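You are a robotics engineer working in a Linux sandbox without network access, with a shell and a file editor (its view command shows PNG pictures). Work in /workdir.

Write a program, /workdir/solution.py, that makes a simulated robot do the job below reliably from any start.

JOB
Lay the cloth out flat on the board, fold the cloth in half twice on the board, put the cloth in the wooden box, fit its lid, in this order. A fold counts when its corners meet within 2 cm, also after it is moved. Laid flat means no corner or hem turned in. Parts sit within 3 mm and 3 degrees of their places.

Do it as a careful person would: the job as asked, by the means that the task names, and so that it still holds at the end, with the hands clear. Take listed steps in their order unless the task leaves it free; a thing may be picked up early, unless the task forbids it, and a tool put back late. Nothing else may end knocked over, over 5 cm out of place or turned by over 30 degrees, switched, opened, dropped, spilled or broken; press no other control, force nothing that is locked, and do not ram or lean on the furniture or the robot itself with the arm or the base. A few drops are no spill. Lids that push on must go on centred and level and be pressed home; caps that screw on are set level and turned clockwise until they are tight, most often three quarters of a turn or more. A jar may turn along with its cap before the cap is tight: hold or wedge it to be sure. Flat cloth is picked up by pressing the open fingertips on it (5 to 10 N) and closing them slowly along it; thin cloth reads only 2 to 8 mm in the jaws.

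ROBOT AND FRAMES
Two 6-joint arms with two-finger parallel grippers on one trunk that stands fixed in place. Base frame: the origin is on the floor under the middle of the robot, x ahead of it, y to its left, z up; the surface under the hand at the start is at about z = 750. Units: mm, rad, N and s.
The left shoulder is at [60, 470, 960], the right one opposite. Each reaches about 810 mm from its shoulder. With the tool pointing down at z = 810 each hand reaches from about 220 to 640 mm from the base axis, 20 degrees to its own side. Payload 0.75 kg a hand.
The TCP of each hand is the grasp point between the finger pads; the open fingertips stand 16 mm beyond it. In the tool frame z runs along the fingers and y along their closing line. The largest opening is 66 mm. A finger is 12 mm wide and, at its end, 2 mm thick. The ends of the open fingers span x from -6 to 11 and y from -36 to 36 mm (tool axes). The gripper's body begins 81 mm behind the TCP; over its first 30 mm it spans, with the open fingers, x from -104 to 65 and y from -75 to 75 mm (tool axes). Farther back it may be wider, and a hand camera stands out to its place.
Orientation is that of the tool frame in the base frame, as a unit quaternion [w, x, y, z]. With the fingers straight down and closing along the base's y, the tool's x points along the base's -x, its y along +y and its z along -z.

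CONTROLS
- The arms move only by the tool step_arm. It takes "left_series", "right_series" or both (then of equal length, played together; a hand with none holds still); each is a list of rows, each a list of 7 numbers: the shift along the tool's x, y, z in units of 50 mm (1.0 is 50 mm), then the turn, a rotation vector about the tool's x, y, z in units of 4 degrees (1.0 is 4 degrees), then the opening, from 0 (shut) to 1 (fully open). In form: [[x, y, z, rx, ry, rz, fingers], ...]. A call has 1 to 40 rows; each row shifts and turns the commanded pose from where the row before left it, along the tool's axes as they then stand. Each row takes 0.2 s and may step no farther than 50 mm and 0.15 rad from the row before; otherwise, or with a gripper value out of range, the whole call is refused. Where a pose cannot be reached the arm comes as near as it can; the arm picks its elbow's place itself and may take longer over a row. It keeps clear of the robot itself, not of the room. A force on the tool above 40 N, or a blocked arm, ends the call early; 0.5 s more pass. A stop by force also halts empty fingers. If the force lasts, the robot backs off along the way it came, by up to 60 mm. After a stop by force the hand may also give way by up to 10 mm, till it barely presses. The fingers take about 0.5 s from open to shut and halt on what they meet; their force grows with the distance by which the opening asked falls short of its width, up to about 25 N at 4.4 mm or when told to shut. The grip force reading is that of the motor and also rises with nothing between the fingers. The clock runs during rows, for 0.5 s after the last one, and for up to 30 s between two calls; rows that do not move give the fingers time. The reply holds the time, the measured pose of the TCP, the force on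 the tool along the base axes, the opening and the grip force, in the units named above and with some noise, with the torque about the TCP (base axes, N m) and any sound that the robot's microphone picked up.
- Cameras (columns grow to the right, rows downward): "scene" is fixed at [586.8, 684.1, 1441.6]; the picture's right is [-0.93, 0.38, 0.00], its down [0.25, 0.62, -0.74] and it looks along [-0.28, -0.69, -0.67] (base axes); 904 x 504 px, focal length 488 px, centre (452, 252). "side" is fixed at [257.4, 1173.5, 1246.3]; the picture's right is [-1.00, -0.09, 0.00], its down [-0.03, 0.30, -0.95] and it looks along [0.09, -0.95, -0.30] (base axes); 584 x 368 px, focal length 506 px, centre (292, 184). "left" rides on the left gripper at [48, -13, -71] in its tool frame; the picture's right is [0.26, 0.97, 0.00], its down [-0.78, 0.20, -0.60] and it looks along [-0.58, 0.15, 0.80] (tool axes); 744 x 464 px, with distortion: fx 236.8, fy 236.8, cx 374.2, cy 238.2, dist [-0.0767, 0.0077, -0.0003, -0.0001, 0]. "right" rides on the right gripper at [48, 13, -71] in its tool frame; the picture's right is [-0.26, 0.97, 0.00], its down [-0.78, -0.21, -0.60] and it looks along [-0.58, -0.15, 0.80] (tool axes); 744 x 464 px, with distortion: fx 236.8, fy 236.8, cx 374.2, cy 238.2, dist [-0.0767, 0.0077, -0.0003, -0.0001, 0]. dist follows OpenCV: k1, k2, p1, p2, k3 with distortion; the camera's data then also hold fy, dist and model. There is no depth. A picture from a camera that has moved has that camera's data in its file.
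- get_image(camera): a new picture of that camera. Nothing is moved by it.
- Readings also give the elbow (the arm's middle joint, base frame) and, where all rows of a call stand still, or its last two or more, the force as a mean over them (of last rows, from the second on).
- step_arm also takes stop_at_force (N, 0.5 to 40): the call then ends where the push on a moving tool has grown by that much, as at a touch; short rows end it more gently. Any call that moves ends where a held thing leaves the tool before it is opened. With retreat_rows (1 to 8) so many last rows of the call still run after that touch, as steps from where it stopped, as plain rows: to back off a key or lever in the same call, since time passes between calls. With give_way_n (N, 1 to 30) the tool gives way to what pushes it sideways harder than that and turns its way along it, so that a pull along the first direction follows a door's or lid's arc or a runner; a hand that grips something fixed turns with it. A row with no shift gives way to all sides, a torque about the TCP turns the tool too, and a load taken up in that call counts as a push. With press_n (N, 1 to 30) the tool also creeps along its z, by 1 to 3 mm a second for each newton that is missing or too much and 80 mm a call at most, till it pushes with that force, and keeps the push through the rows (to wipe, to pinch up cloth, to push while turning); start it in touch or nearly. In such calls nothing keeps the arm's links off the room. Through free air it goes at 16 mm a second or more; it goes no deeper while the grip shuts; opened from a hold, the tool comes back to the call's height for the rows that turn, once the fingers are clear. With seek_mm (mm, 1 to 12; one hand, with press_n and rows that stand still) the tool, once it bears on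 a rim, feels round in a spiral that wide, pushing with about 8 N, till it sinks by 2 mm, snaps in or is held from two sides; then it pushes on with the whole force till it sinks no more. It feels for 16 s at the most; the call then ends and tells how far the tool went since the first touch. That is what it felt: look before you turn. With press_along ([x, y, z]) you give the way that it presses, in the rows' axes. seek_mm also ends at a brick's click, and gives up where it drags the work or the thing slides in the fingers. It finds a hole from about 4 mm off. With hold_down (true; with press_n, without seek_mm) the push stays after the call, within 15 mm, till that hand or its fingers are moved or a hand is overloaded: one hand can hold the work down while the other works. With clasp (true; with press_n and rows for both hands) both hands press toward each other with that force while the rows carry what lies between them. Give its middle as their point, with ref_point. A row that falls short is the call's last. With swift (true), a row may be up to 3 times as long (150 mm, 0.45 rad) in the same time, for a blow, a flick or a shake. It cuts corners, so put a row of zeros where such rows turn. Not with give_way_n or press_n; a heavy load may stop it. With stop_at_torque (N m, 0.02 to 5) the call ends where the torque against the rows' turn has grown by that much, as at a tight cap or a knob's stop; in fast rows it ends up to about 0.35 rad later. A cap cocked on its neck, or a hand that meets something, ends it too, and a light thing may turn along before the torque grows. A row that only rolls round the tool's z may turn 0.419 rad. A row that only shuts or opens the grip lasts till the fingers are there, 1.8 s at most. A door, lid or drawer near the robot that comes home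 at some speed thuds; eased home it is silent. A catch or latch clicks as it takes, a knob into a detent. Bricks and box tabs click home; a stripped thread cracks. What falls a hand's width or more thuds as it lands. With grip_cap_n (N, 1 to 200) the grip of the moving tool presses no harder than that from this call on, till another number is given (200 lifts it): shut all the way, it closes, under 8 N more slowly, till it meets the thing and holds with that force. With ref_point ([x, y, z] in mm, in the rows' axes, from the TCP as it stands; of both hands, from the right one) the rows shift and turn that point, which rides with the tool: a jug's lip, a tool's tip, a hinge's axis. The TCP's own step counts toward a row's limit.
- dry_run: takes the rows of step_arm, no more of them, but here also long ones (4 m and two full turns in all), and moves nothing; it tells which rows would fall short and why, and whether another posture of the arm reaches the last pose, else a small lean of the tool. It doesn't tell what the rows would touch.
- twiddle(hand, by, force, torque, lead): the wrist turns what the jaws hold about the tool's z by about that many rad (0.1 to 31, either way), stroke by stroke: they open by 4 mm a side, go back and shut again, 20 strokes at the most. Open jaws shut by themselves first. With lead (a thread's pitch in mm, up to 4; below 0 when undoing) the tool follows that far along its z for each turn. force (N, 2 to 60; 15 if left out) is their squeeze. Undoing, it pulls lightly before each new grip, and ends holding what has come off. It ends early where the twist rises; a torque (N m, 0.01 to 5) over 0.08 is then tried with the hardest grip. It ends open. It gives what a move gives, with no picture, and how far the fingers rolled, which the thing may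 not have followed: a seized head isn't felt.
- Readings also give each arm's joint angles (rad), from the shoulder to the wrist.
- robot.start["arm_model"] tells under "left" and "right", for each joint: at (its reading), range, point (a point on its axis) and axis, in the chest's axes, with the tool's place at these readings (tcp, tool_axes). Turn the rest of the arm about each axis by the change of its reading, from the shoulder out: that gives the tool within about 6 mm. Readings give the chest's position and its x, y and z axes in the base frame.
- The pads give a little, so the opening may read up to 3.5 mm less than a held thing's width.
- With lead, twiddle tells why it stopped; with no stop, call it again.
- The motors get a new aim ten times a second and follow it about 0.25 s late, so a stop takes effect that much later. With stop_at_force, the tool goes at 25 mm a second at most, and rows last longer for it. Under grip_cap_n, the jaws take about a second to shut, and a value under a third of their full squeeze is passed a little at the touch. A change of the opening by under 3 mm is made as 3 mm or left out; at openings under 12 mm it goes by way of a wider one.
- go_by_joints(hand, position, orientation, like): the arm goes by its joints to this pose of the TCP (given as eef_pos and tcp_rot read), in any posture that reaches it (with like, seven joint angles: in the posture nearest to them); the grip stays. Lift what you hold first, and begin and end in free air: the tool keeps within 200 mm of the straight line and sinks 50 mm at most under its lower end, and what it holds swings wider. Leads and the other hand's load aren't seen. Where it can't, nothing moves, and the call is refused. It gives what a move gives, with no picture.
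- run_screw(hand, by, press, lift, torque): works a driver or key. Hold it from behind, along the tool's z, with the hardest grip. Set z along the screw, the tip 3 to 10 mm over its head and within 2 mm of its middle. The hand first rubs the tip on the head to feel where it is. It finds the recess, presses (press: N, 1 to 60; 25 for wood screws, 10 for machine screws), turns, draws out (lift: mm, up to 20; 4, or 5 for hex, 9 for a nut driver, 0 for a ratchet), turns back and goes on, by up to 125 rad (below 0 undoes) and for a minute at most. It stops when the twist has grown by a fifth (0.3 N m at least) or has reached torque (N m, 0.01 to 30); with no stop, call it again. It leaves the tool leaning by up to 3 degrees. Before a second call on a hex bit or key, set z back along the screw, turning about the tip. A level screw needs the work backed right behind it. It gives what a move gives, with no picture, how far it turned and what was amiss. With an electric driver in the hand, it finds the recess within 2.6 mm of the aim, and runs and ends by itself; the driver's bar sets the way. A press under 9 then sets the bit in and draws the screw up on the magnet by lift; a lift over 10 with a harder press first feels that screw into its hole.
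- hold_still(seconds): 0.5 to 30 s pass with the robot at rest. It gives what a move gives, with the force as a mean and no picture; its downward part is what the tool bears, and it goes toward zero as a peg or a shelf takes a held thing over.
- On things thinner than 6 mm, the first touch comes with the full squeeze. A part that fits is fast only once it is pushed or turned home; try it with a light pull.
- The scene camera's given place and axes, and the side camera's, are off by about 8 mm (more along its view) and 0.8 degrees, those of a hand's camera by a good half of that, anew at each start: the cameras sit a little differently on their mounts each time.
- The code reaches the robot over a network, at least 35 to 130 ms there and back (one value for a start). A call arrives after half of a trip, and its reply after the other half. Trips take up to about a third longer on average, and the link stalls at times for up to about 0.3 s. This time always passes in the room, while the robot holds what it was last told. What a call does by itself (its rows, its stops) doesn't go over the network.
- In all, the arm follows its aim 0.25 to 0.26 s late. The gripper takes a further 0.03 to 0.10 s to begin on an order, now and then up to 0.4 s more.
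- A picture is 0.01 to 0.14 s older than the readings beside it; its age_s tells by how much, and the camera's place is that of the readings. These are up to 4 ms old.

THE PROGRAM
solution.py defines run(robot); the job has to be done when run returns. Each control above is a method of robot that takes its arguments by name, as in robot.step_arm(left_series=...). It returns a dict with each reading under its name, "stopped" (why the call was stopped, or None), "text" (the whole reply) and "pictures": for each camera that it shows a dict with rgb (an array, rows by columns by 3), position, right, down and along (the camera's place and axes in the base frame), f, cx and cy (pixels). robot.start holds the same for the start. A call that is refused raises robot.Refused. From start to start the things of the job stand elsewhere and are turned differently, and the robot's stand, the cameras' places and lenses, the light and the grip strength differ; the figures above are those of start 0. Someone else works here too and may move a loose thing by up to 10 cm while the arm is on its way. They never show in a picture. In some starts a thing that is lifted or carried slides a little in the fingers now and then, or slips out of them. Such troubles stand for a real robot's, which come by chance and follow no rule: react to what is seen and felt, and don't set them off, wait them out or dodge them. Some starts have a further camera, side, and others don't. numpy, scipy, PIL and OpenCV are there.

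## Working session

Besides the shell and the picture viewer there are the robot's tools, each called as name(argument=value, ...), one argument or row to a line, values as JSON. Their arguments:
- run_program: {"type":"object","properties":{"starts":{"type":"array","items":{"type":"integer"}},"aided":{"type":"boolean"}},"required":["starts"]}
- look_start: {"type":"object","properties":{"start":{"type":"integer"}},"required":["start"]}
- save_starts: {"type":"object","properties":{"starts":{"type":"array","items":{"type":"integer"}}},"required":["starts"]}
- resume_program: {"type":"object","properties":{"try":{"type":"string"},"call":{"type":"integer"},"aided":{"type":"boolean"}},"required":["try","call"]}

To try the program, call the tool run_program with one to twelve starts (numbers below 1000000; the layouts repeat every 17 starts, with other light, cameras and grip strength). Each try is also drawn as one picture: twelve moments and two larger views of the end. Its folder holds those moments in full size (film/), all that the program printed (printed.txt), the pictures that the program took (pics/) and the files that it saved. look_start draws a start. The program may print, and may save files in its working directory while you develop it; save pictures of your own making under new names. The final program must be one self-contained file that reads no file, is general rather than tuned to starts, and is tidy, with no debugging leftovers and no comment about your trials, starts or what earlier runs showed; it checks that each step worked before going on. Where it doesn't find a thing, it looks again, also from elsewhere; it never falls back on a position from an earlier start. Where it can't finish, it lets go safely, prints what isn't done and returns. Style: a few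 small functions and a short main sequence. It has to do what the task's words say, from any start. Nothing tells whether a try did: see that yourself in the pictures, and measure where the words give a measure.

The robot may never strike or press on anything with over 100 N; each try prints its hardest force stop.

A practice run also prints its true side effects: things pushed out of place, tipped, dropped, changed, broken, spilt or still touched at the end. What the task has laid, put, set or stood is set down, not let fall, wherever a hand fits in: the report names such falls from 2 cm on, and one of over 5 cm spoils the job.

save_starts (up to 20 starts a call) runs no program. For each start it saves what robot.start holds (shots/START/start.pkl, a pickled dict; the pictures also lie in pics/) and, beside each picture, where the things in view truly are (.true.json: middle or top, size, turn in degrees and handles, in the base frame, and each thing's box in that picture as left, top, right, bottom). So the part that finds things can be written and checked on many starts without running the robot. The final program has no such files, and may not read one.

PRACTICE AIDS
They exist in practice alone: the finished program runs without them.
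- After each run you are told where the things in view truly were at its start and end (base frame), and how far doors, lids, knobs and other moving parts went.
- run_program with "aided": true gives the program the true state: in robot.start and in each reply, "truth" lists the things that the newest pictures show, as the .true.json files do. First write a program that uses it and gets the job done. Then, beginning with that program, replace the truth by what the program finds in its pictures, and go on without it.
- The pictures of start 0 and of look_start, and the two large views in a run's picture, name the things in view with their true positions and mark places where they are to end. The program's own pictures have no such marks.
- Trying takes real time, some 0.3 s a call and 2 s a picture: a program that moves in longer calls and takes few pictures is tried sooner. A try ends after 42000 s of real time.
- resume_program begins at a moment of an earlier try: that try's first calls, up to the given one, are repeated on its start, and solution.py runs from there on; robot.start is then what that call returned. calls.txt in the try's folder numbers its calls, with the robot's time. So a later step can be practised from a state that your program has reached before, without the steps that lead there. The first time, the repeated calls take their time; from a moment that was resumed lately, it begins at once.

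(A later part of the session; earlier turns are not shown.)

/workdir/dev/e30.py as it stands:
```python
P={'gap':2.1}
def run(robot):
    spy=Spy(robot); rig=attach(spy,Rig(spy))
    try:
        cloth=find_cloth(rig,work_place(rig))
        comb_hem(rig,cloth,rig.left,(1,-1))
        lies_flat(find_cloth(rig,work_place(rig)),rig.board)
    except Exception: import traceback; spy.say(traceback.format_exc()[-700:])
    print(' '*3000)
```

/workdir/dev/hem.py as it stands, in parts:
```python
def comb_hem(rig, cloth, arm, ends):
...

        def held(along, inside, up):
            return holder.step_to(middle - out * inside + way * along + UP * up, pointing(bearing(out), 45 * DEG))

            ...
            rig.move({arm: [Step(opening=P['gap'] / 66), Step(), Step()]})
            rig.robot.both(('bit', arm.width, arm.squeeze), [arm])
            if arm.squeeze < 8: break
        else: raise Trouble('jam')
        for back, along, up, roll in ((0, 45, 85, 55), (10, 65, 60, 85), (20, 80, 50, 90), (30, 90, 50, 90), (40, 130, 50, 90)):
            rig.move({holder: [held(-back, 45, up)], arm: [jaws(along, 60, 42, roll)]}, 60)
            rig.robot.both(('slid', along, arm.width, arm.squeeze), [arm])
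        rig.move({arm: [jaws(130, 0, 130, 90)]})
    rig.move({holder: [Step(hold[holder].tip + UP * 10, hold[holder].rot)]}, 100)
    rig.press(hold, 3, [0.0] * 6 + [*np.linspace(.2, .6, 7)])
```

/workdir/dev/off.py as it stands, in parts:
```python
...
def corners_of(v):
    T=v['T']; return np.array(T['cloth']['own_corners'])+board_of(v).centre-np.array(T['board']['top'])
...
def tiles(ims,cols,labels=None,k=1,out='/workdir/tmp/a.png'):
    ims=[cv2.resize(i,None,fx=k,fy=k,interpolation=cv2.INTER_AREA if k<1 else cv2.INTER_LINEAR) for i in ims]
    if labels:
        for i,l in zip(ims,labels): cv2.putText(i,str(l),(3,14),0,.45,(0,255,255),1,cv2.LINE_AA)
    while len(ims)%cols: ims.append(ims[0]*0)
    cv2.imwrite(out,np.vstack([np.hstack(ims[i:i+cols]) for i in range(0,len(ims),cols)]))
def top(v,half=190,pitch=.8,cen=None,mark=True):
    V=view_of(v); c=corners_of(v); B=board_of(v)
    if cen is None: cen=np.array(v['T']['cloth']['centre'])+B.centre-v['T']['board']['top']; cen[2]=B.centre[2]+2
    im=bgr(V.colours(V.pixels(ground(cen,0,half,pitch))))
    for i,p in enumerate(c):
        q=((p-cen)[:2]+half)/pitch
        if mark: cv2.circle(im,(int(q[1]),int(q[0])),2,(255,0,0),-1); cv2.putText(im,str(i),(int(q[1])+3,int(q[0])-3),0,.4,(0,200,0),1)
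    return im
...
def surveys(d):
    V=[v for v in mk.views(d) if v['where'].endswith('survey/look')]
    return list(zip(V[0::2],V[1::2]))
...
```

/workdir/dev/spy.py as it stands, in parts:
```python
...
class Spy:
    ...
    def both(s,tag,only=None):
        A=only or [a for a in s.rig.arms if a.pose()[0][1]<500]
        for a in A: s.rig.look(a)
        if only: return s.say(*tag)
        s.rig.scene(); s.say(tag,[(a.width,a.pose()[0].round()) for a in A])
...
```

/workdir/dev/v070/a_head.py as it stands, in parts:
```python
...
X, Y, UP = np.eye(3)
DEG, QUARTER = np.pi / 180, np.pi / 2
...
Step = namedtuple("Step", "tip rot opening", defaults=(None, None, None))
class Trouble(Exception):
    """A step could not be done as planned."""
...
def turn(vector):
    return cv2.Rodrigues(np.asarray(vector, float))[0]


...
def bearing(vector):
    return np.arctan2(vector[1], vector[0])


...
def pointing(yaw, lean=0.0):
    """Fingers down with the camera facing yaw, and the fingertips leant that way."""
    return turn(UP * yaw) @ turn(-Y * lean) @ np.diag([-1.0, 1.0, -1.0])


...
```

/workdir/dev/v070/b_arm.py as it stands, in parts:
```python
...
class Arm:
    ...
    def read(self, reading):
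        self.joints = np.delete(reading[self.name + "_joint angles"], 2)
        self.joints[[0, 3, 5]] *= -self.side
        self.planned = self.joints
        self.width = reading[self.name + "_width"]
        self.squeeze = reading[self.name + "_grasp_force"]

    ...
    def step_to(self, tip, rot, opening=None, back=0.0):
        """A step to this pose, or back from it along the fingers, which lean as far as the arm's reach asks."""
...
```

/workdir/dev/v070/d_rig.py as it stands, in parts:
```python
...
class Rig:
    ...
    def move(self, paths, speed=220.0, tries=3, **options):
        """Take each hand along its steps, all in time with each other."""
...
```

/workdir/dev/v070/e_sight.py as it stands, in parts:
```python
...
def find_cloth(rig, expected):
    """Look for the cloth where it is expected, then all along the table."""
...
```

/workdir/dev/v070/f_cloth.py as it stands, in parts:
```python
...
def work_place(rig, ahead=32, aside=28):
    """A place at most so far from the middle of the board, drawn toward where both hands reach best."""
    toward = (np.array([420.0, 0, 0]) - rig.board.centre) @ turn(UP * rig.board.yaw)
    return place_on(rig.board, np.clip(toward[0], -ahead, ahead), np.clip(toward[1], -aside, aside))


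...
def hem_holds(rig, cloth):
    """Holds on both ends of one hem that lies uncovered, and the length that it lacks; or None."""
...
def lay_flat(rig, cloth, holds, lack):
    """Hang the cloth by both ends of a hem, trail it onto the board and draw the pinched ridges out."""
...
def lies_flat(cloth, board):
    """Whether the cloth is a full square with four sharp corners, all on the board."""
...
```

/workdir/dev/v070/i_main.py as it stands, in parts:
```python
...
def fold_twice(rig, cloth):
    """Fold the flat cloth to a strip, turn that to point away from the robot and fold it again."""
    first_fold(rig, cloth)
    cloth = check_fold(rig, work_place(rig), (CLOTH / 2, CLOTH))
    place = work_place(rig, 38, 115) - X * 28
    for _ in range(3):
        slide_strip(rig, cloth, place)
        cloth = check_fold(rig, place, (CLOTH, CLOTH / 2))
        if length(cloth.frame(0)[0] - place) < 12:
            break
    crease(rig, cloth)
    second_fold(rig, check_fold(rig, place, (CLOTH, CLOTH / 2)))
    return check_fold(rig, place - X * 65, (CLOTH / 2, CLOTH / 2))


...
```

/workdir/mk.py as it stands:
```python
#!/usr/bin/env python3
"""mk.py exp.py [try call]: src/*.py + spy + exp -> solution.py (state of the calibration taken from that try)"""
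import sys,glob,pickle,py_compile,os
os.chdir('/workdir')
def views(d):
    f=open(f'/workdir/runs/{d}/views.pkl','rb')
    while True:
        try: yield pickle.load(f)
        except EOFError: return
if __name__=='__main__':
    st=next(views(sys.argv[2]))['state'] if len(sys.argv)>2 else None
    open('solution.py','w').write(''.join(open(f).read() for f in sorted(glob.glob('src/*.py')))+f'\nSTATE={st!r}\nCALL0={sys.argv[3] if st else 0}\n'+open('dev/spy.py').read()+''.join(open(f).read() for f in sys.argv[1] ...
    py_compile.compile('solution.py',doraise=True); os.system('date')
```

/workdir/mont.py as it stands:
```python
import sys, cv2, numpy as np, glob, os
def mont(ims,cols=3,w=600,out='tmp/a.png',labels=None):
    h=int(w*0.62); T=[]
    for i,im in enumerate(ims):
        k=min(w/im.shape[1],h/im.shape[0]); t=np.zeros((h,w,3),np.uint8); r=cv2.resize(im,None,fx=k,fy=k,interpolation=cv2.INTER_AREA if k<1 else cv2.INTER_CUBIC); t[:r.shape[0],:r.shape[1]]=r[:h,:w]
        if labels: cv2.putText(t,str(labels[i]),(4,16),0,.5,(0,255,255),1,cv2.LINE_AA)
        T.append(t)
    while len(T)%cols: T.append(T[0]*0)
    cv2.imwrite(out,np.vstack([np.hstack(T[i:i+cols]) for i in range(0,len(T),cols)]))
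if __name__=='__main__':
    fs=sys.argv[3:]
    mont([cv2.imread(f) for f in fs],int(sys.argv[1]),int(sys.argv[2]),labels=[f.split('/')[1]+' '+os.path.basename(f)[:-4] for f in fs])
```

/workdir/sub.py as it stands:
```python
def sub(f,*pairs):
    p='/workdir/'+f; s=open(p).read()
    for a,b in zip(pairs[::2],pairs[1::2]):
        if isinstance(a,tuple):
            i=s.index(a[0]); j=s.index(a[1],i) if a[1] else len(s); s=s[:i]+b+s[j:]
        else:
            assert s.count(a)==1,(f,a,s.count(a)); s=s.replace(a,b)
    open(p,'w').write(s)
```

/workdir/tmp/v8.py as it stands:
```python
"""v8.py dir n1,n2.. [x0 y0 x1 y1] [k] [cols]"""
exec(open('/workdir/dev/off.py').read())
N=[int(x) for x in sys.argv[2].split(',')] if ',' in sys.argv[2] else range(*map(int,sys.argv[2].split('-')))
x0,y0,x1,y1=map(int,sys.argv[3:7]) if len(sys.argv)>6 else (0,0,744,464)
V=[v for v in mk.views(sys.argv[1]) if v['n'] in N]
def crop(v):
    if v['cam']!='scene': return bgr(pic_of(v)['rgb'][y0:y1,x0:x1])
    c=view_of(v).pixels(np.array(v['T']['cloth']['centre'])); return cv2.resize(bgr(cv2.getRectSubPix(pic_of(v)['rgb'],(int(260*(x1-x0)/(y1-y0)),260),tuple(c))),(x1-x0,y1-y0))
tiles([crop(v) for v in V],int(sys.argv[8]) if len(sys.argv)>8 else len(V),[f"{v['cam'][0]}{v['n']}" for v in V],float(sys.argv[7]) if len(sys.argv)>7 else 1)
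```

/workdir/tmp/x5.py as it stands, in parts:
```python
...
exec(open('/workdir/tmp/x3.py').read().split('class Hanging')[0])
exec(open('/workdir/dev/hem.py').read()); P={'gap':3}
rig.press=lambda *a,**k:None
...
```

View /workdir/tmp/a.png

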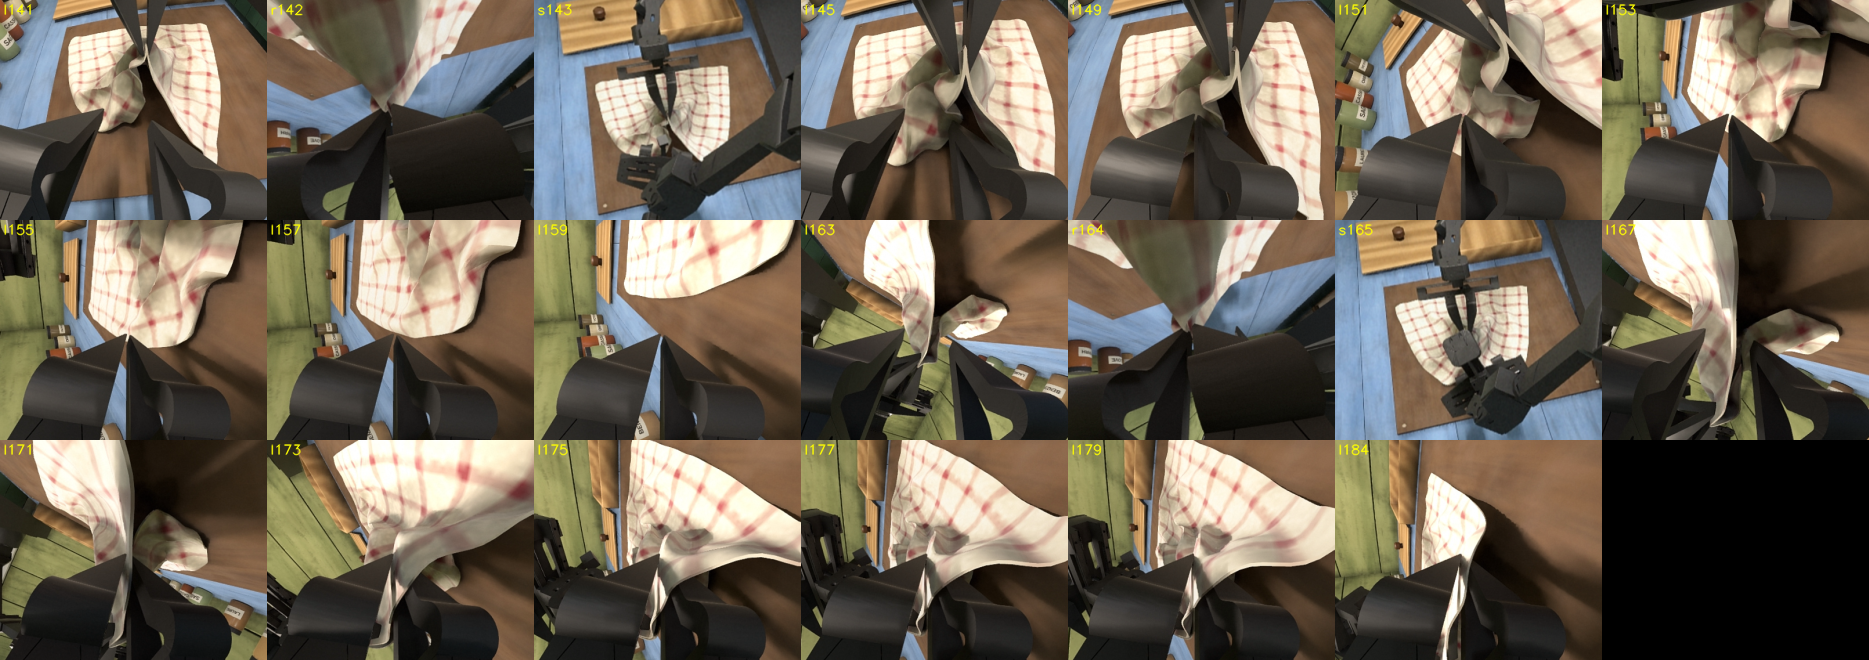

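```bash
cd /workdir && ./lg 072_start8 176 184 | grep -v "pic\|##\|cloth" | cut -c1-150; python3 - <<'E'
from sub import sub
sub('dev/hem.py',('        def held(',"    rig.move({holder: [Step(hold[holder]"),'''        def held(along, up):
            return holder.step_to(middle - out * 22 + way * along + UP * up, pointing(bearing(out), 40 * DEG))

        def jaws(along, inside, up, roll, opening):
            rot = pointing(bearing(-out), 54 * DEG) @ turn(-UP * (90 + (90 - roll) * end) * DEG * arm.side)
            lower = middle - out * inside + way * along + UP * up
            return arm.step_to(lower + rot[:, 1] * np.sign(rot[2, 1]) * opening * 33, rot, opening)

        gap = P['gap'] / 66
        rig.move({holder: [held(0, 58)]})
        rig.move({arm: [jaws(10, -40, up, 50, .8) for up in (100, 25)]})
        rig.move({arm: [jaws(10, -25, 6, 50, .8)]}, 80)
        rig.robot.both(('before',), [arm])
        rig.move({arm: [jaws(10, 34, 5, 50, .8)]}, 80)
        rig.robot.both(('at',), [arm])
        rig.move({arm: [jaws(30, 35, 18, 65, .55), jaws(50, 35, 26, 80, .2)], holder: [held(0, 50), held(0, 42)]}, 60)
        rig.move({arm: [Step(opening=gap), Step(), Step()]}, grip_cap_n=200)
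        rig.robot.both(('bit', arm.width, arm.squeeze), [arm])
        if arm.squeeze > 8: raise Trouble('jam')
        for back, along in ((15, 80), (25, 105), (35, 120), (45, 135), (55, 160)):
            rig.move({holder: [held(-back, 36)], arm: [jaws(along, 38, 26, 90, gap)]}, 60)
            rig.robot.both(('slid', along, arm.width, arm.squeeze), [arm])
        rig.move({arm: [Step(opening=.5), jaws(160, -40, 70, 90, .5)]})
''')
E
./mk.py dev/hem.py+dev/e30.py 066_start8 126
```

```text
176 comb_hem t=389.8 
 l [350.3 96.3 781.1] e=[17.5 9.7 3.4] F=[8.7, -1.6, -7.2] w=2.6 g=4.1 lean=0
 r [412.5 113.6 784.5] e=[-19.8 9.3 -1.2] F=[-13.4, -11.4, 4.5] w=2.6 g=22.5 lean=45
 NEAR 27
178 comb_hem t=391.2 
 l [347.3 97.4 782.3] e=[24.5 11. 4.6] F=[11.0, 0.0, -5.6] w=2.9 g=3.4 lean=1
 r [412.4 117.7 784.4] e=[-29.9 13.1 -1.3] F=[-16.5, -12.9, 4.0] w=2.6 g=22.5 lean=44
 NEAR 31
180 comb_hem t=393.6 stopped in row 7 (left hand): the held thing left the tool; the commanded pose is now the measured one
 l [296.7 89.1 782.8] e=[13.9 3.9 5.1] F=[0.1, -0.5, -1.0] w=1.9 g=2.3 lean=1
 r [435.6 113.8 785.5] e=[-16.7 9. -0.2] F=[-4.7, -4.9, 0.0] w=2.4 g=21.5 lean=45
181 go_by_joints comb_hem/anchor t=394.4 
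 r [435.7 114.2 786.1] e=[0.1 0.4 0.6] F=[-1.2, -0.7, -1.2] w=2.4 g=22.1 lean=45
182 go_by_joints comb_hem/anchor t=395.2 
 l [297.2 90.4 781.4] e=[0.5 1.3 -1.4] F=[1.0, 1.0, -4.3] w=1.9 g=1.7 lean=1
183 comb_hem t=396.3 
 l [292.4 90.2 777.3] e=[9.6 4.9 -0.4] F=[2.5, 0.9, 1.7] w=1.9 g=1.7 lean=-0
 r [439. 114.2 785.9] e=[-13.3 9.4 0.2] F=[-13.8, -11.3, 2.5] w=2.4 g=21.7 lean=45
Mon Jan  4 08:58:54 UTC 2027
```

resume_program(
  try="066_start8",
  call=126,
  aided=true,
)

```text
start 8: the program ran to its end; ended at 404 s after 60 calls; force stops 0; side effects: none; picture: runs/073_start8/film.png
truly, at the start (base frame, mm): cloth middle [284.0, 316.0, 748.0], its own corners [[249.0, 375.0, 731.0], [190.0, 322.0, 741.0], [388.0, 297.0, 731.0], [300.0, 395.0, 731.0]], 23% lying open; board top [380.0, -14.0, 736.0], turned -86.0 degrees; cloth box top [314.0, -369.0, 736.0], turned -86.0 degrees; wooden lid middle [559.0, -381.0, 752.0], turned 7.0 degrees; wooden box middle [314.0, -369.0, 753.0], turned -86.0 degrees
truly, at the end (base frame, mm): cloth middle [407.0, 22.0, 743.0], its own corners [[564.0, -97.0, 737.0], [445.0, 67.0, 746.0], [340.0, 196.0, 738.0], [259.0, -102.0, 737.0]], 67% lying open; board top [380.0, -14.0, 736.0], turned -86.0 degrees; cloth box top [314.0, -369.0, 736.0], turned -86.0 degrees; wooden lid middle [559.0, -381.0, 752.0], turned 7.0 degrees; wooden box middle [314.0, -369.0, 753.0], turned -86.0 degrees
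```

```bash
cd /workdir; ./pw 073;  python3 tmp/v8.py 073_start8 134-182 150 0 610 380 .58 7
```

```text
== 8: #137 pinched 2.4 #142 before #147 bit 2.4 1.7 #150 slid 80 2.4 2.7 #152 slid 105 2.2 2.0 #154 slid 120 2.2 1.9 #156 slid 135 1.7 0.2 #158 slid 160 1.7 0.1 #163 before #168 bit 1.9 1.6 going on from the pose as read: it found no way there; nothing moved #170 slid 80 1.9 1.6 #172 slid 105 1.9 1.0 #174 slid 120 1.9 1.8 #176 slid 135 2.2 1.9 #178 slid 160 1.2 0.0 #185 flat? 0.66 [254 170 307 287] 32.6 208 [0.008, 0.009, 0.01, 0.127] open=0.67   
```

View /workdir/tmp/a.png

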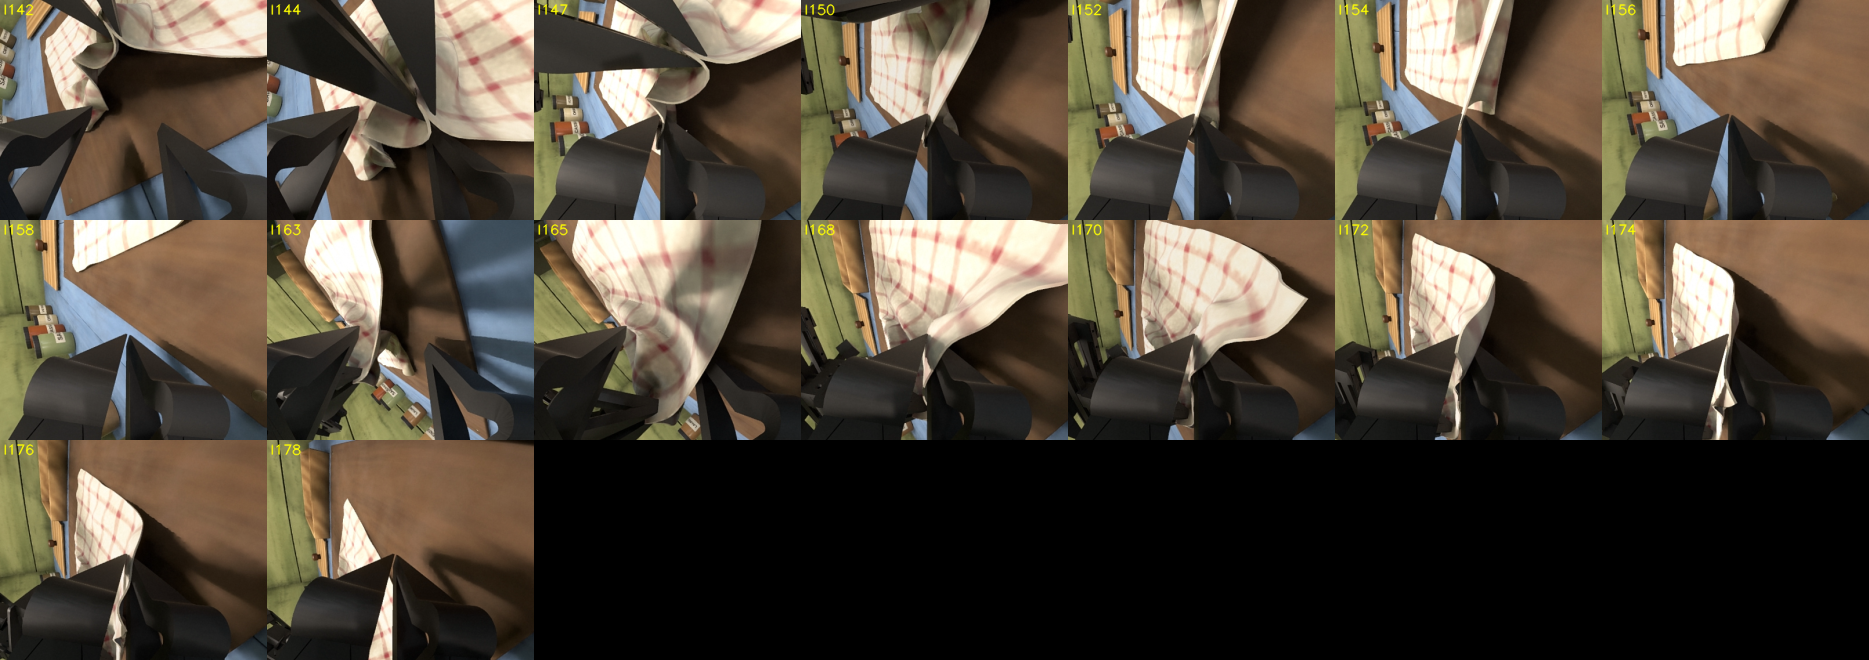

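```bash
cd /workdir && python3 - <<'E'
from sub import sub
sub('dev/hem.py',"jaws(30, 35, 18, 65, .55), jaws(50, 35, 26, 80, .2)], holder: [held(0, 50), held(0, 42)]","jaws(30, 40, 12, 65, .55), jaws(50, 44, 16, 80, .2)], holder: [held(0, 46), held(0, 34)]",
"((15, 80), (25, 105), (35, 120), (45, 135), (55, 160))","((5, 80), (10, 105), (15, 125), (20, 140), (25, 160))",
"[held(-back, 36)], arm: [jaws(along, 38, 26, 90, gap)]","[held(-back, 25)], arm: [jaws(along, 46, 14, 90, gap)]")
E
sed -i "s/'gap':2.1/'gap':3.0/" dev/e30.py; ./mk.py dev/hem.py+dev/e30.py 066_start8 126
```

```text
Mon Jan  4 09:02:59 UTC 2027
```

resume_program(
  try="066_start8",
  call=126,
  aided=true,
)

```text
start 8: the program ran to its end; ended at 397 s after 60 calls; force stops 0; side effects: none; picture: runs/074_start8/film.png
truly, at the start (base frame, mm): cloth middle [284.0, 316.0, 748.0], its own corners [[249.0, 375.0, 731.0], [190.0, 322.0, 741.0], [388.0, 297.0, 731.0], [300.0, 395.0, 731.0]], 23% lying open; board top [380.0, -14.0, 736.0], turned -86.0 degrees; cloth box top [314.0, -369.0, 736.0], turned -86.0 degrees; wooden lid middle [559.0, -381.0, 752.0], turned 7.0 degrees; wooden box middle [314.0, -369.0, 753.0], turned -86.0 degrees
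truly, at the end (base frame, mm): cloth middle [417.0, 1.0, 741.0], its own corners [[575.0, -142.0, 737.0], [519.0, 163.0, 737.0], [307.0, 168.0, 741.0], [264.0, -144.0, 737.0]], 85% lying open; board top [380.0, -14.0, 736.0], turned -86.0 degrees; cloth box top [314.0, -369.0, 736.0], turned -86.0 degrees; wooden lid middle [559.0, -381.0, 752.0], turned 7.0 degrees; wooden box middle [314.0, -369.0, 753.0], turned -86.0 degrees
```

```bash
cd /workdir; ./pw 074;  python3 tmp/v8.py 074_start8 134-190 150 0 610 380 .58 7
```

```text
== 8: #137 pinched 2.2 #142 before #147 bit 2.2 0.3 #150 slid 80 2.2 0.0 #152 slid 105 2.2 0.1 #154 slid 125 2.4 1.0 #156 slid 140 2.4 0.8 #158 slid 160 2.2 0.2 #163 before #168 bit 2.9 0.0 going on from the pose as read: it found no way there; nothing moved #170 slid 80 2.9 0.1 #172 slid 105 2.9 0.2 #174 slid 125 2.9 0.0 #176 slid 140 2.9 0.0 #178 slid 160 2.9 0.1 #185 flat? 0.84 [305 232 313 309] 10.1 185 [0.006, 0.008, 0.013, 0.013] open=0.85   
```

View /workdir/tmp/a.png

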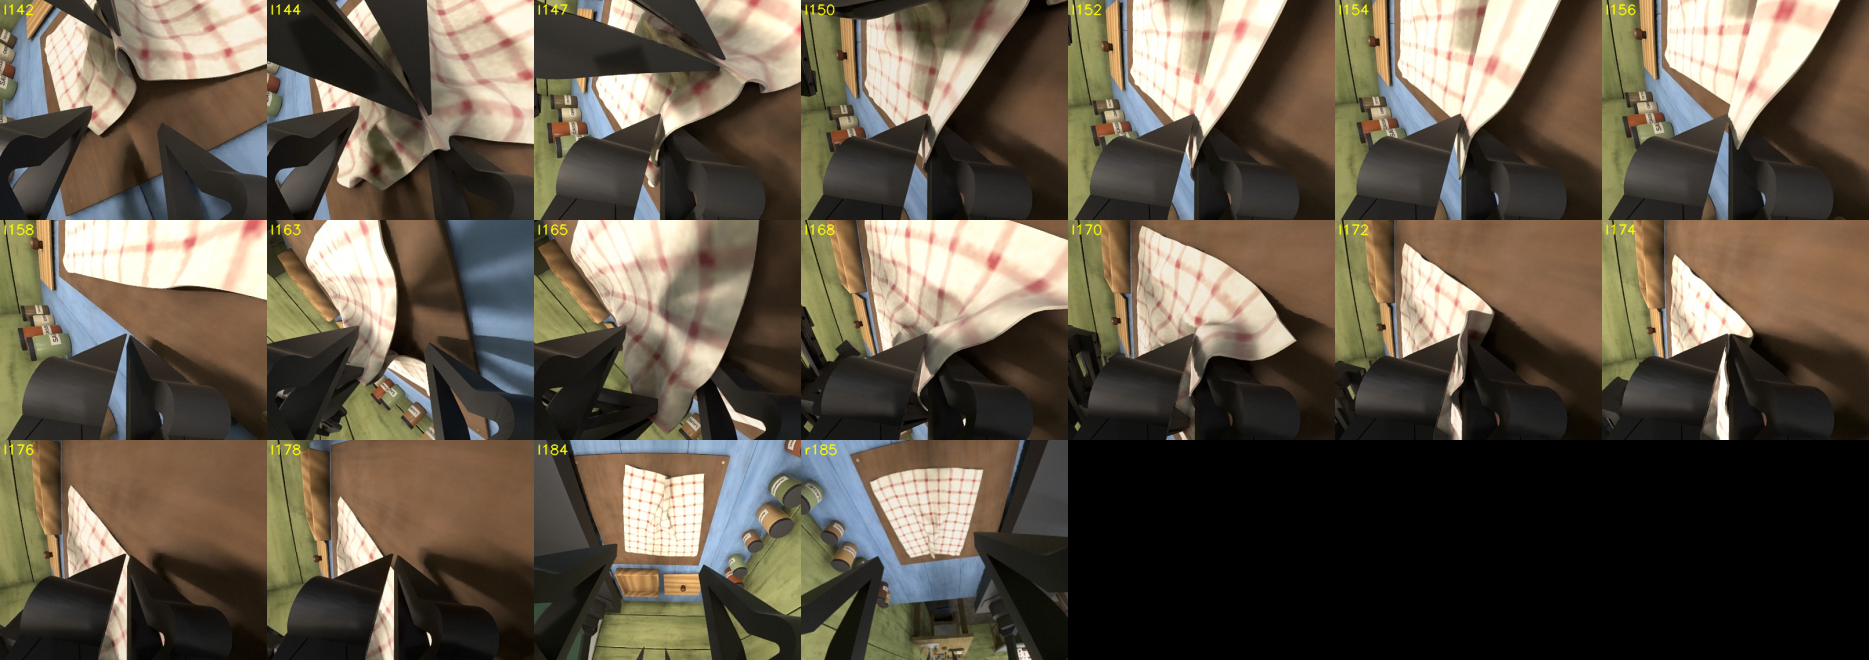

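```bash
cd /workdir
python3 - <<'E'
from sub import sub
sub('dev/hem.py',("        for back, along in","        rig.move({arm: [Step(opening=.5)"),'''        rig.move({holder: [held(-back, 25) for back in (5, 15, 25)],
                  arm: [jaws(along, 46, 14, 90, gap) for along in (80, 125, 165)]}, 60)
        SAY('slid', arm.width, arm.squeeze)
''',"        rig.robot.both(('before',), [arm])\n","","        rig.robot.both(('at',), [arm])\n","")
sub('dev/e30.py',"        lies_flat(find_cloth(rig,work_place(rig)),rig.board)\n",'''        for _ in range(3):
            cloth=find_cloth(rig,work_place(rig)); lies_flat(cloth,rig.board)
            if _<2: lay_flat(rig,cloth,*hem_holds(rig,cloth))
''')
E
./mk.py dev/hem.py+dev/e30.py 066_start8 126
```

```text
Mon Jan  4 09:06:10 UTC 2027
```

resume_program(
  try="066_start8",
  call=126,
  aided=true,
)

```text
start 8: the program ran to its end; ended at 461 s after 69 calls; force stops 0; side effects: none; picture: runs/075_start8/film.png
truly, at the start (base frame, mm): cloth middle [284.0, 316.0, 748.0], its own corners [[249.0, 375.0, 731.0], [190.0, 322.0, 741.0], [388.0, 297.0, 731.0], [300.0, 395.0, 731.0]], 23% lying open; board top [380.0, -14.0, 736.0], turned -86.0 degrees; cloth box top [314.0, -369.0, 736.0], turned -86.0 degrees; wooden lid middle [559.0, -381.0, 752.0], turned 7.0 degrees; wooden box middle [314.0, -369.0, 753.0], turned -86.0 degrees
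truly, at the end (base frame, mm): cloth middle [404.0, -4.0, 739.0], its own corners [[551.0, -73.0, 737.0], [547.0, 159.0, 737.0], [240.0, 139.0, 743.0], [266.0, -176.0, 737.0]], 94% lying open; board top [380.0, -14.0, 736.0], turned -86.0 degrees; cloth box top [314.0, -369.0, 736.0], turned -86.0 degrees; wooden lid middle [559.0, -381.0, 752.0], turned 7.0 degrees; wooden box middle [314.0, -369.0, 753.0], turned -86.0 degrees
```

```bash
cd /workdir; ./pc 075_start8 220; cat tmp/v1.py; cat > tmp/y2.py <<'E'
"""y2.py RUN starts [pitch] [cols] [from]: survey tiles (left+right halves)"""
exec(open('/workdir/dev/off.py').read())
ims=[];L=[]; A=sys.argv+[None]*4
for s in A[2].split(','):
    last=None
    for P in surveys(f'{A[1]}_start{s}'):
        c=corners_of(P[0]); same=last is not None and abs(c-last).max()<1.5; last=c
        if P[1]['n']<int(A[5] or 0): continue
        if same and ims: ims.pop(); L.pop()
        a,b=(top(v,200,float(A[3] or 1.7),mark=False) for v in P); h=a.shape[1]//2; a[:,:h]=b[:,:h]
        ims.append(np.ascontiguousarray(a[::-1,::-1])); L.append(f"{s} #{P[1]['n']} {P[0]['T']['cloth']['lies_open']}")
tiles(ims,int(A[4] or 8),L,1)
E
python3 tmp/y2.py 075 8 1 4
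```

```text
#137 pinched 2.2 [[576,-148,737],[517,99,738],[280,161,740],[266,-156,737]] open=0.9 top=756.0
#145 bit 2.2 0.8 [[576,-148,737],[510,107,737],[304,163,742],[265,-151,737]] open=0.86 top=787.0
#147 slid 1.9 0 [[576,-143,737],[523,161,737],[298,160,740],[265,-151,737]] open=0.86 top=774.0
#155 bit 2.2 0.2 [[576,-142,737],[521,162,737],[306,161,749],[265,-149,737]] open=0.84 top=791.0
going on from the pose as read: it found no way there; nothing moved
#156 slid 2.2 0 [[574,-147,737],[544,157,737],[314,164,743],[265,-147,737]] open=0.87 top=776.0
#163 flat? 0.89 [305 258 311 310] 7.9 186 [0.008,0.009,0.011,0.015] [[574,-147,737],[548,156,737],[305,162,743],[265,-147,737]] open=0.88 top=768.0
#168 pinched pair [(2.4,([ 26,232])),(10.6,([ 29,228]))] 8 212 1 [[581,-118,737],[555,129,737],[305,162,743],[272,-150,737]] open=0.85 top=767.0
#179 flat? 0.98 [306 311 314 315] 6.7 188 [0.008,0.009,0.012,0.018] [[575,-143,737],[553,157,737],[249,144,744],[267,-171,737]] open=0.97 top=750.0
#183 pinched pair [(2.4,([ 22,218])),(10.8,([ 22,219]))] 10 207 1 [[583,-107,737],[561,125,737],[253,139,744],[277,-175,737]] open=0.91 top=755.0
#194 flat? 0.95 [266 314 315 314] 5.6 184 [0.006,0.007,0.01,0.016,0.139] [[551,-73,737],[547,159,737],[240,139,743],[266,-176,737]] open=0.94 top=760.0
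"""v1.py RUN [starts]: top views at each survey / trail look with the corners found"""
exec(open('/workdir/dev/off.py').read())
rows=[]
for d in sorted(glob.glob(f'runs/{sys.argv[1]}_*'),key=lambda d:int(d.split('start')[1])):
    s=d.split('start')[1]; r=[]
    if len(sys.argv)>2 and s not in sys.argv[2:]: continue
    G=[[v] for v in mk.views(d[5:]) if v['where'].endswith('trail/look')]+[P for P in surveys(d[5:]) if 'spread' in P[0]['where'] or P[0]['where'].startswith('find')][1:]
    for P in sorted(G,key=lambda P:P[0]['n'])[:12]:
        C=cloth_of(P); half,p=(130,.8) if len(P)==1 else (227.5,1.4); cs=C.square_corners(); cen=C.cells.mean(0) if len(P)>1 else P[0]['T']['board']['top']*np.array([0,.5,1])+[375,(0 if P[0]['cam']=='left' else 20),0]
        im=top(P[0],half,p,cen)[:325,:325].copy(); f=lambda x:tuple(int(k) for k in (((x-cen)[:2]+half)/p)[::-1])
        for c in cs:
            if c.misfit<.09:
                for k in (1,-1): cv2.line(im,f(c.place),f(c.place+heading(c.inward+k*.785)*60),(0,200,0),1)
        cv2.putText(im,f"{s} #{P[-1]['n']} {C.share:.2f}",(3,20),0,.7,(0,255,255),2,cv2.LINE_AA); r.append(im)
    rows+=r
n=6 if len(rows)<=12 else 8 if len(rows)<=32 else 10
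tiles(rows,n,k=6/n)
```

View /workdir/tmp/a.png

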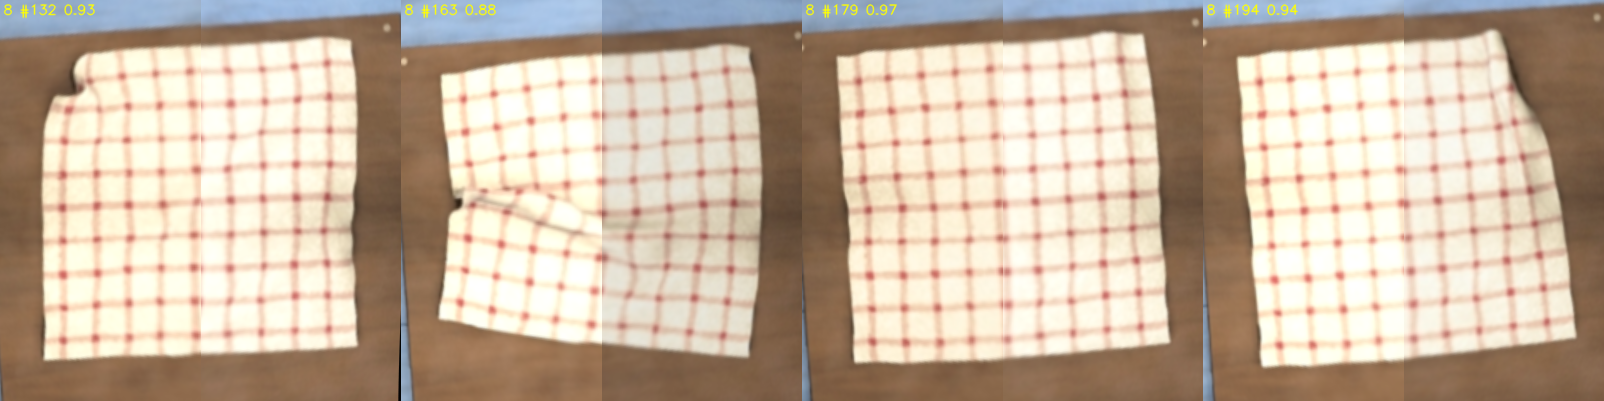

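```bash
cd /workdir
for r in 062 063 064 065 066; do for d in runs/${r}_*; do echo -n "${d:5}: "; grep "flat?" $d/printed.txt | sed -E 's/.*open=([0-9.]+).*/\1/' | tr '\n' ' '; echo; done; done; sed -n '/^def trail/,/^def hem_holds/p' dev/v066/f_cloth.py; sed -n '/^class Cloth/,/def pale/p' dev/v054/e_sight.py | grep -n "raised\|roomy"; sed -n '/^def fetch/,/^def /p' dev/v054/f_cloth.py; grep -n "NEARLY_OPEN =\|BITE" dev/v054/*.py | head -3
cat > tmp/y3.py <<'E'
exec(open('/workdir/dev/off.py').read())
for r in ('049','050','054'):
  for d in sorted(glob.glob(f'/workdir/runs/{r}_*')):
    d=d.split('/')[-1]; o=[]; last=None
    for P in surveys(d):
        c=corners_of(P[0])
        if last is None or abs(c-last).max()>25: o.append(int(100*P[0]['T']['cloth']['lies_open']))
        last=c
        if o[-1]>78: break
    print(d[1:3]+'_'+d[9:],*o,end=' | ')
E
python3 tmp/y3.py
```

```text
062_start0: 0.23 0.24 0.25 0.26 
062_start12: 0.22 0.26 0.26 0.26 
062_start2: 0.22 0.27 0.3 0.31 
062_start6: 0.23 0.24 0.27 0.28 
063_start0: 0.23 0.5 0.95 0.97 
063_start12: 0.22 0.2 0.22 0.17 
063_start2: 0.22 0.21 0.59 0.28 
063_start6: 0.23 0.62 0.96 
064_start2: 
065_start2: 
066_start1: 0.26 0.25 0.37 0.59 
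066_start12: 0.22 0.23 0.23 0.23 
066_start15: 0.25 0.63 0.84 0.78 
066_start2: 0.22 0.44 0.49 0.54 
066_start3: 0.25 0.47 0.17 0.17 
066_start8: 0.23 0.62 0.93 0.61 
def trail(rig, arm, hold, angle):
    """Hang the cloth from this hand and trail its lower end onto the board. Gives what the other hand sees."""
    other, way = rig.arms[arm is rig.left], Y * arm.side
    middle = np.array([375.0, rig.board.centre[1] / 2, rig.board.centre[2]])
    end = turned(hold, middle + way * 210 + UP * 110, angle)
    start = middle * UP + [350, -165 * arm.side, 445]
    rig.grip([other], 1.0)
    rig.park([other])
    rig.carry({arm: Step(mix(arm.goal.tip, start, np.array([.2, .2, .7])), arm.goal.rot)}, {arm: Step(start, end.rot)})
    rig.carry({arm: end}, speed=130)
    rig.move({other: [lookout(other, middle - way * 100), Step()]})
    cloth = Cloth([rig.look(other)], middle - way * 120, rig.board, 200)
    if cloth.share < .01:
        raise Trouble("the cloth does not hang free")
    return cloth


def draw_taut(rig, holds):
    """Draw the hands apart high over the board till the cloth holds them back. Gives its length between them."""
    for span in range(270, 400, 16):
        rig.carry({arm: Step(work_place(rig) + Y * arm.side * span / 2 + UP * 330, hold.rot)
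                   for arm, hold in holds.items()})
        reached = length(rig.left.pose()[0] - rig.right.pose()[0])
        if reached < span - 11:
            break
    return reached - 13


def first_tip(rig, cloth):
    """A hand and the squarest tip of the crumpled cloth that it reaches, or else the one nearest to the board."""
    places = [corner.place for corner in cloth.square_corners() if corner.place[1] > rig.board.centre[1] - BOARD / 2]
    for tip in map(cloth.tip, [*places, cloth.cells.mean(0) + Y * 500, work_place(rig)]):
        for arm in sorted(rig.arms, key=lambda arm: -arm.side * tip.place[1]):
            if tip_hold(arm, tip):
                return arm, tip
    raise Trouble("the cloth is out of reach")


def opposite_corners(rig, cloth):
    """Pass the cloth from hand to hand by its lowest tip, till it hangs at full length and trails an open corner.

    Gives both corners by hand, the held one last, and the hold on that.
    """
    arm, tip = first_tip(rig, cloth)
    for count in range(5):
        other, way, hold = rig.arms[arm is rig.left], Y * arm.side, tip_hold(arm, tip)
        pinch(rig, {arm: hold})
        SAY('pinched', arm.name, arm.width, np.sort(length(rig.robot.corners() - arm.goal.tip))[:2].round(), length(rig.robot.corners() - arm.goal.tip).argmin())
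        for twist in (0, .8, 1.6, 2.4):
            cloth = trail(rig, arm, hold, wrap(bearing(-way) - tip.inward) + twist * arm.side)
            lowest = cloth.tip(arm.goal.tip - way * 2000)
            SAY('trailed', round((arm.goal.tip - lowest.place) @ way), np.sort(length(rig.robot.corners() - lowest.place))[:2].round(), [(round(t.inward / DEG), round(float(t.misfit), 3), round(length(t.place - lowest.place))) for t in cloth.square_corners()])
            if not count or (arm.goal.tip - lowest.place) @ way < 280:
                break
            for corner in cloth.square_corners():
                if corner.misfit < .055 and length(corner.place - lowest.place) < 25 and heading(corner.inward) @ way > .8:
                    return {other: corner, arm: tip}, hold
        arm, tip = other, lowest
    raise Trouble("no corner of the cloth comes free")


def open_up(rig, cloth):
    """Lay the crumpled cloth down in one fold, from a corner to the hem beside the opposite one.

    That leaves both ends of a hem uncovered.
    """
    corners, hold = opposite_corners(rig, cloth)
    arm, holder = corners
    holds = {arm: corner_hold(arm, corners[arm], X, 100), holder: hold}
    pinch(rig, {arm: holds[arm]})
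    SAY('pinched hem', arm.name, arm.width, np.sort(length(rig.robot.corners() - arm.goal.tip))[:2].round())

    def ends(span):
        middle = work_place(rig) * (Y + UP) + [285, -40 * arm.side, 14]
        return {hand: turned(hold, middle + Y * hand.side * span / 2, wrap(-hand.side * QUARTER - corners[hand].inward))
                for hand, hold in holds.items()}

    span = draw_taut(rig, ends(0))
    SAY('span', round(span))
    lay_down(rig, ends(span), -X, 250)
    rig.grip(holds, 1.0)


def hem_holds(rig, cloth):
20:        self.roomy = (self.points - board.centre) @ heading(board.yaw + QUARTER) > 10 - BOARD / 2
21:        self.raised = pale.any(0) & ~pale.all(0) & shown.all(0)
def fetch(rig, place):
    """Bring the cloth from a place on the right back to the board."""
    holds = {rig.right: rig.right.level_step(place, bearing(place - rig.right.shoulder), .7, 40)}
    pinch(rig, holds, 8)
    rig.carry(shifted(holds, UP * 350))
    let_go(rig)
    return work_place(rig)


def lay_down(rig, ends, way, drop):
dev/v054/a_head.py:18:CLOTH, BITE, NEARLY_OPEN = 315.0, 21.0, .78
dev/v054/f_cloth.py:75:    tip = corner.place + heading(corner.inward) * BITE
49_0 23 22 43 49 88 | 49_1 26 40 83 | 49_11 25 34 48 76 86 | 49_13 24 31 47 86 | 49_16 28 34 31 52 52 50 | 49_2 22 24 41 92 | 49_3 25 26 28 48 91 | 49_5 24 21 50 45 72 74 76 71 44 53 86 | 49_6 23 26 24 39 49 48 87 | 49_7 25 24 36 46 95 | 49_8 23 31 66 92 | 49_9 28 33 71 93 | 50_0 23 24 45 73 97 | 50_1 26 50 50 37 28 25 28 36 45 92 | 50_10 25 48 46 44 63 87 | 50_12 22 19 36 41 52 89 | 50_14 26 30 34 34 34 40 49 68 71 | 50_15 25 21 32 48 93 | 50_16 28 28 43 88 | 50_2 22 30 36 36 44 49 44 46 40 46 84 | 50_3 25 42 55 80 | 50_5 24 23 39 65 90 | 50_6 23 39 43 92 | 50_8 23 27 26 41 63 33 27 28 34 82 | 54_0 23 21 30 20 40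 49 24 37 45 42 37 41 49 80 | 54_1 26 39 46 93 | 54_10 25 28 31 45 50 47 43 43 85 | 54_12 22 21 36 83 | 54_14 26 38 54 70 91 | 54_15 25 43 48 86 | 54_16 28 28 22 42 73 55 93 | 54_2 22 36 63 28 49 62 96 | 54_3 25 40 48 89 | 54_5 24 26 31 42 56 43 87 | 54_6 23 40 47 89 | 54_8 23 25 25 24 46 77 65 81 | 
```

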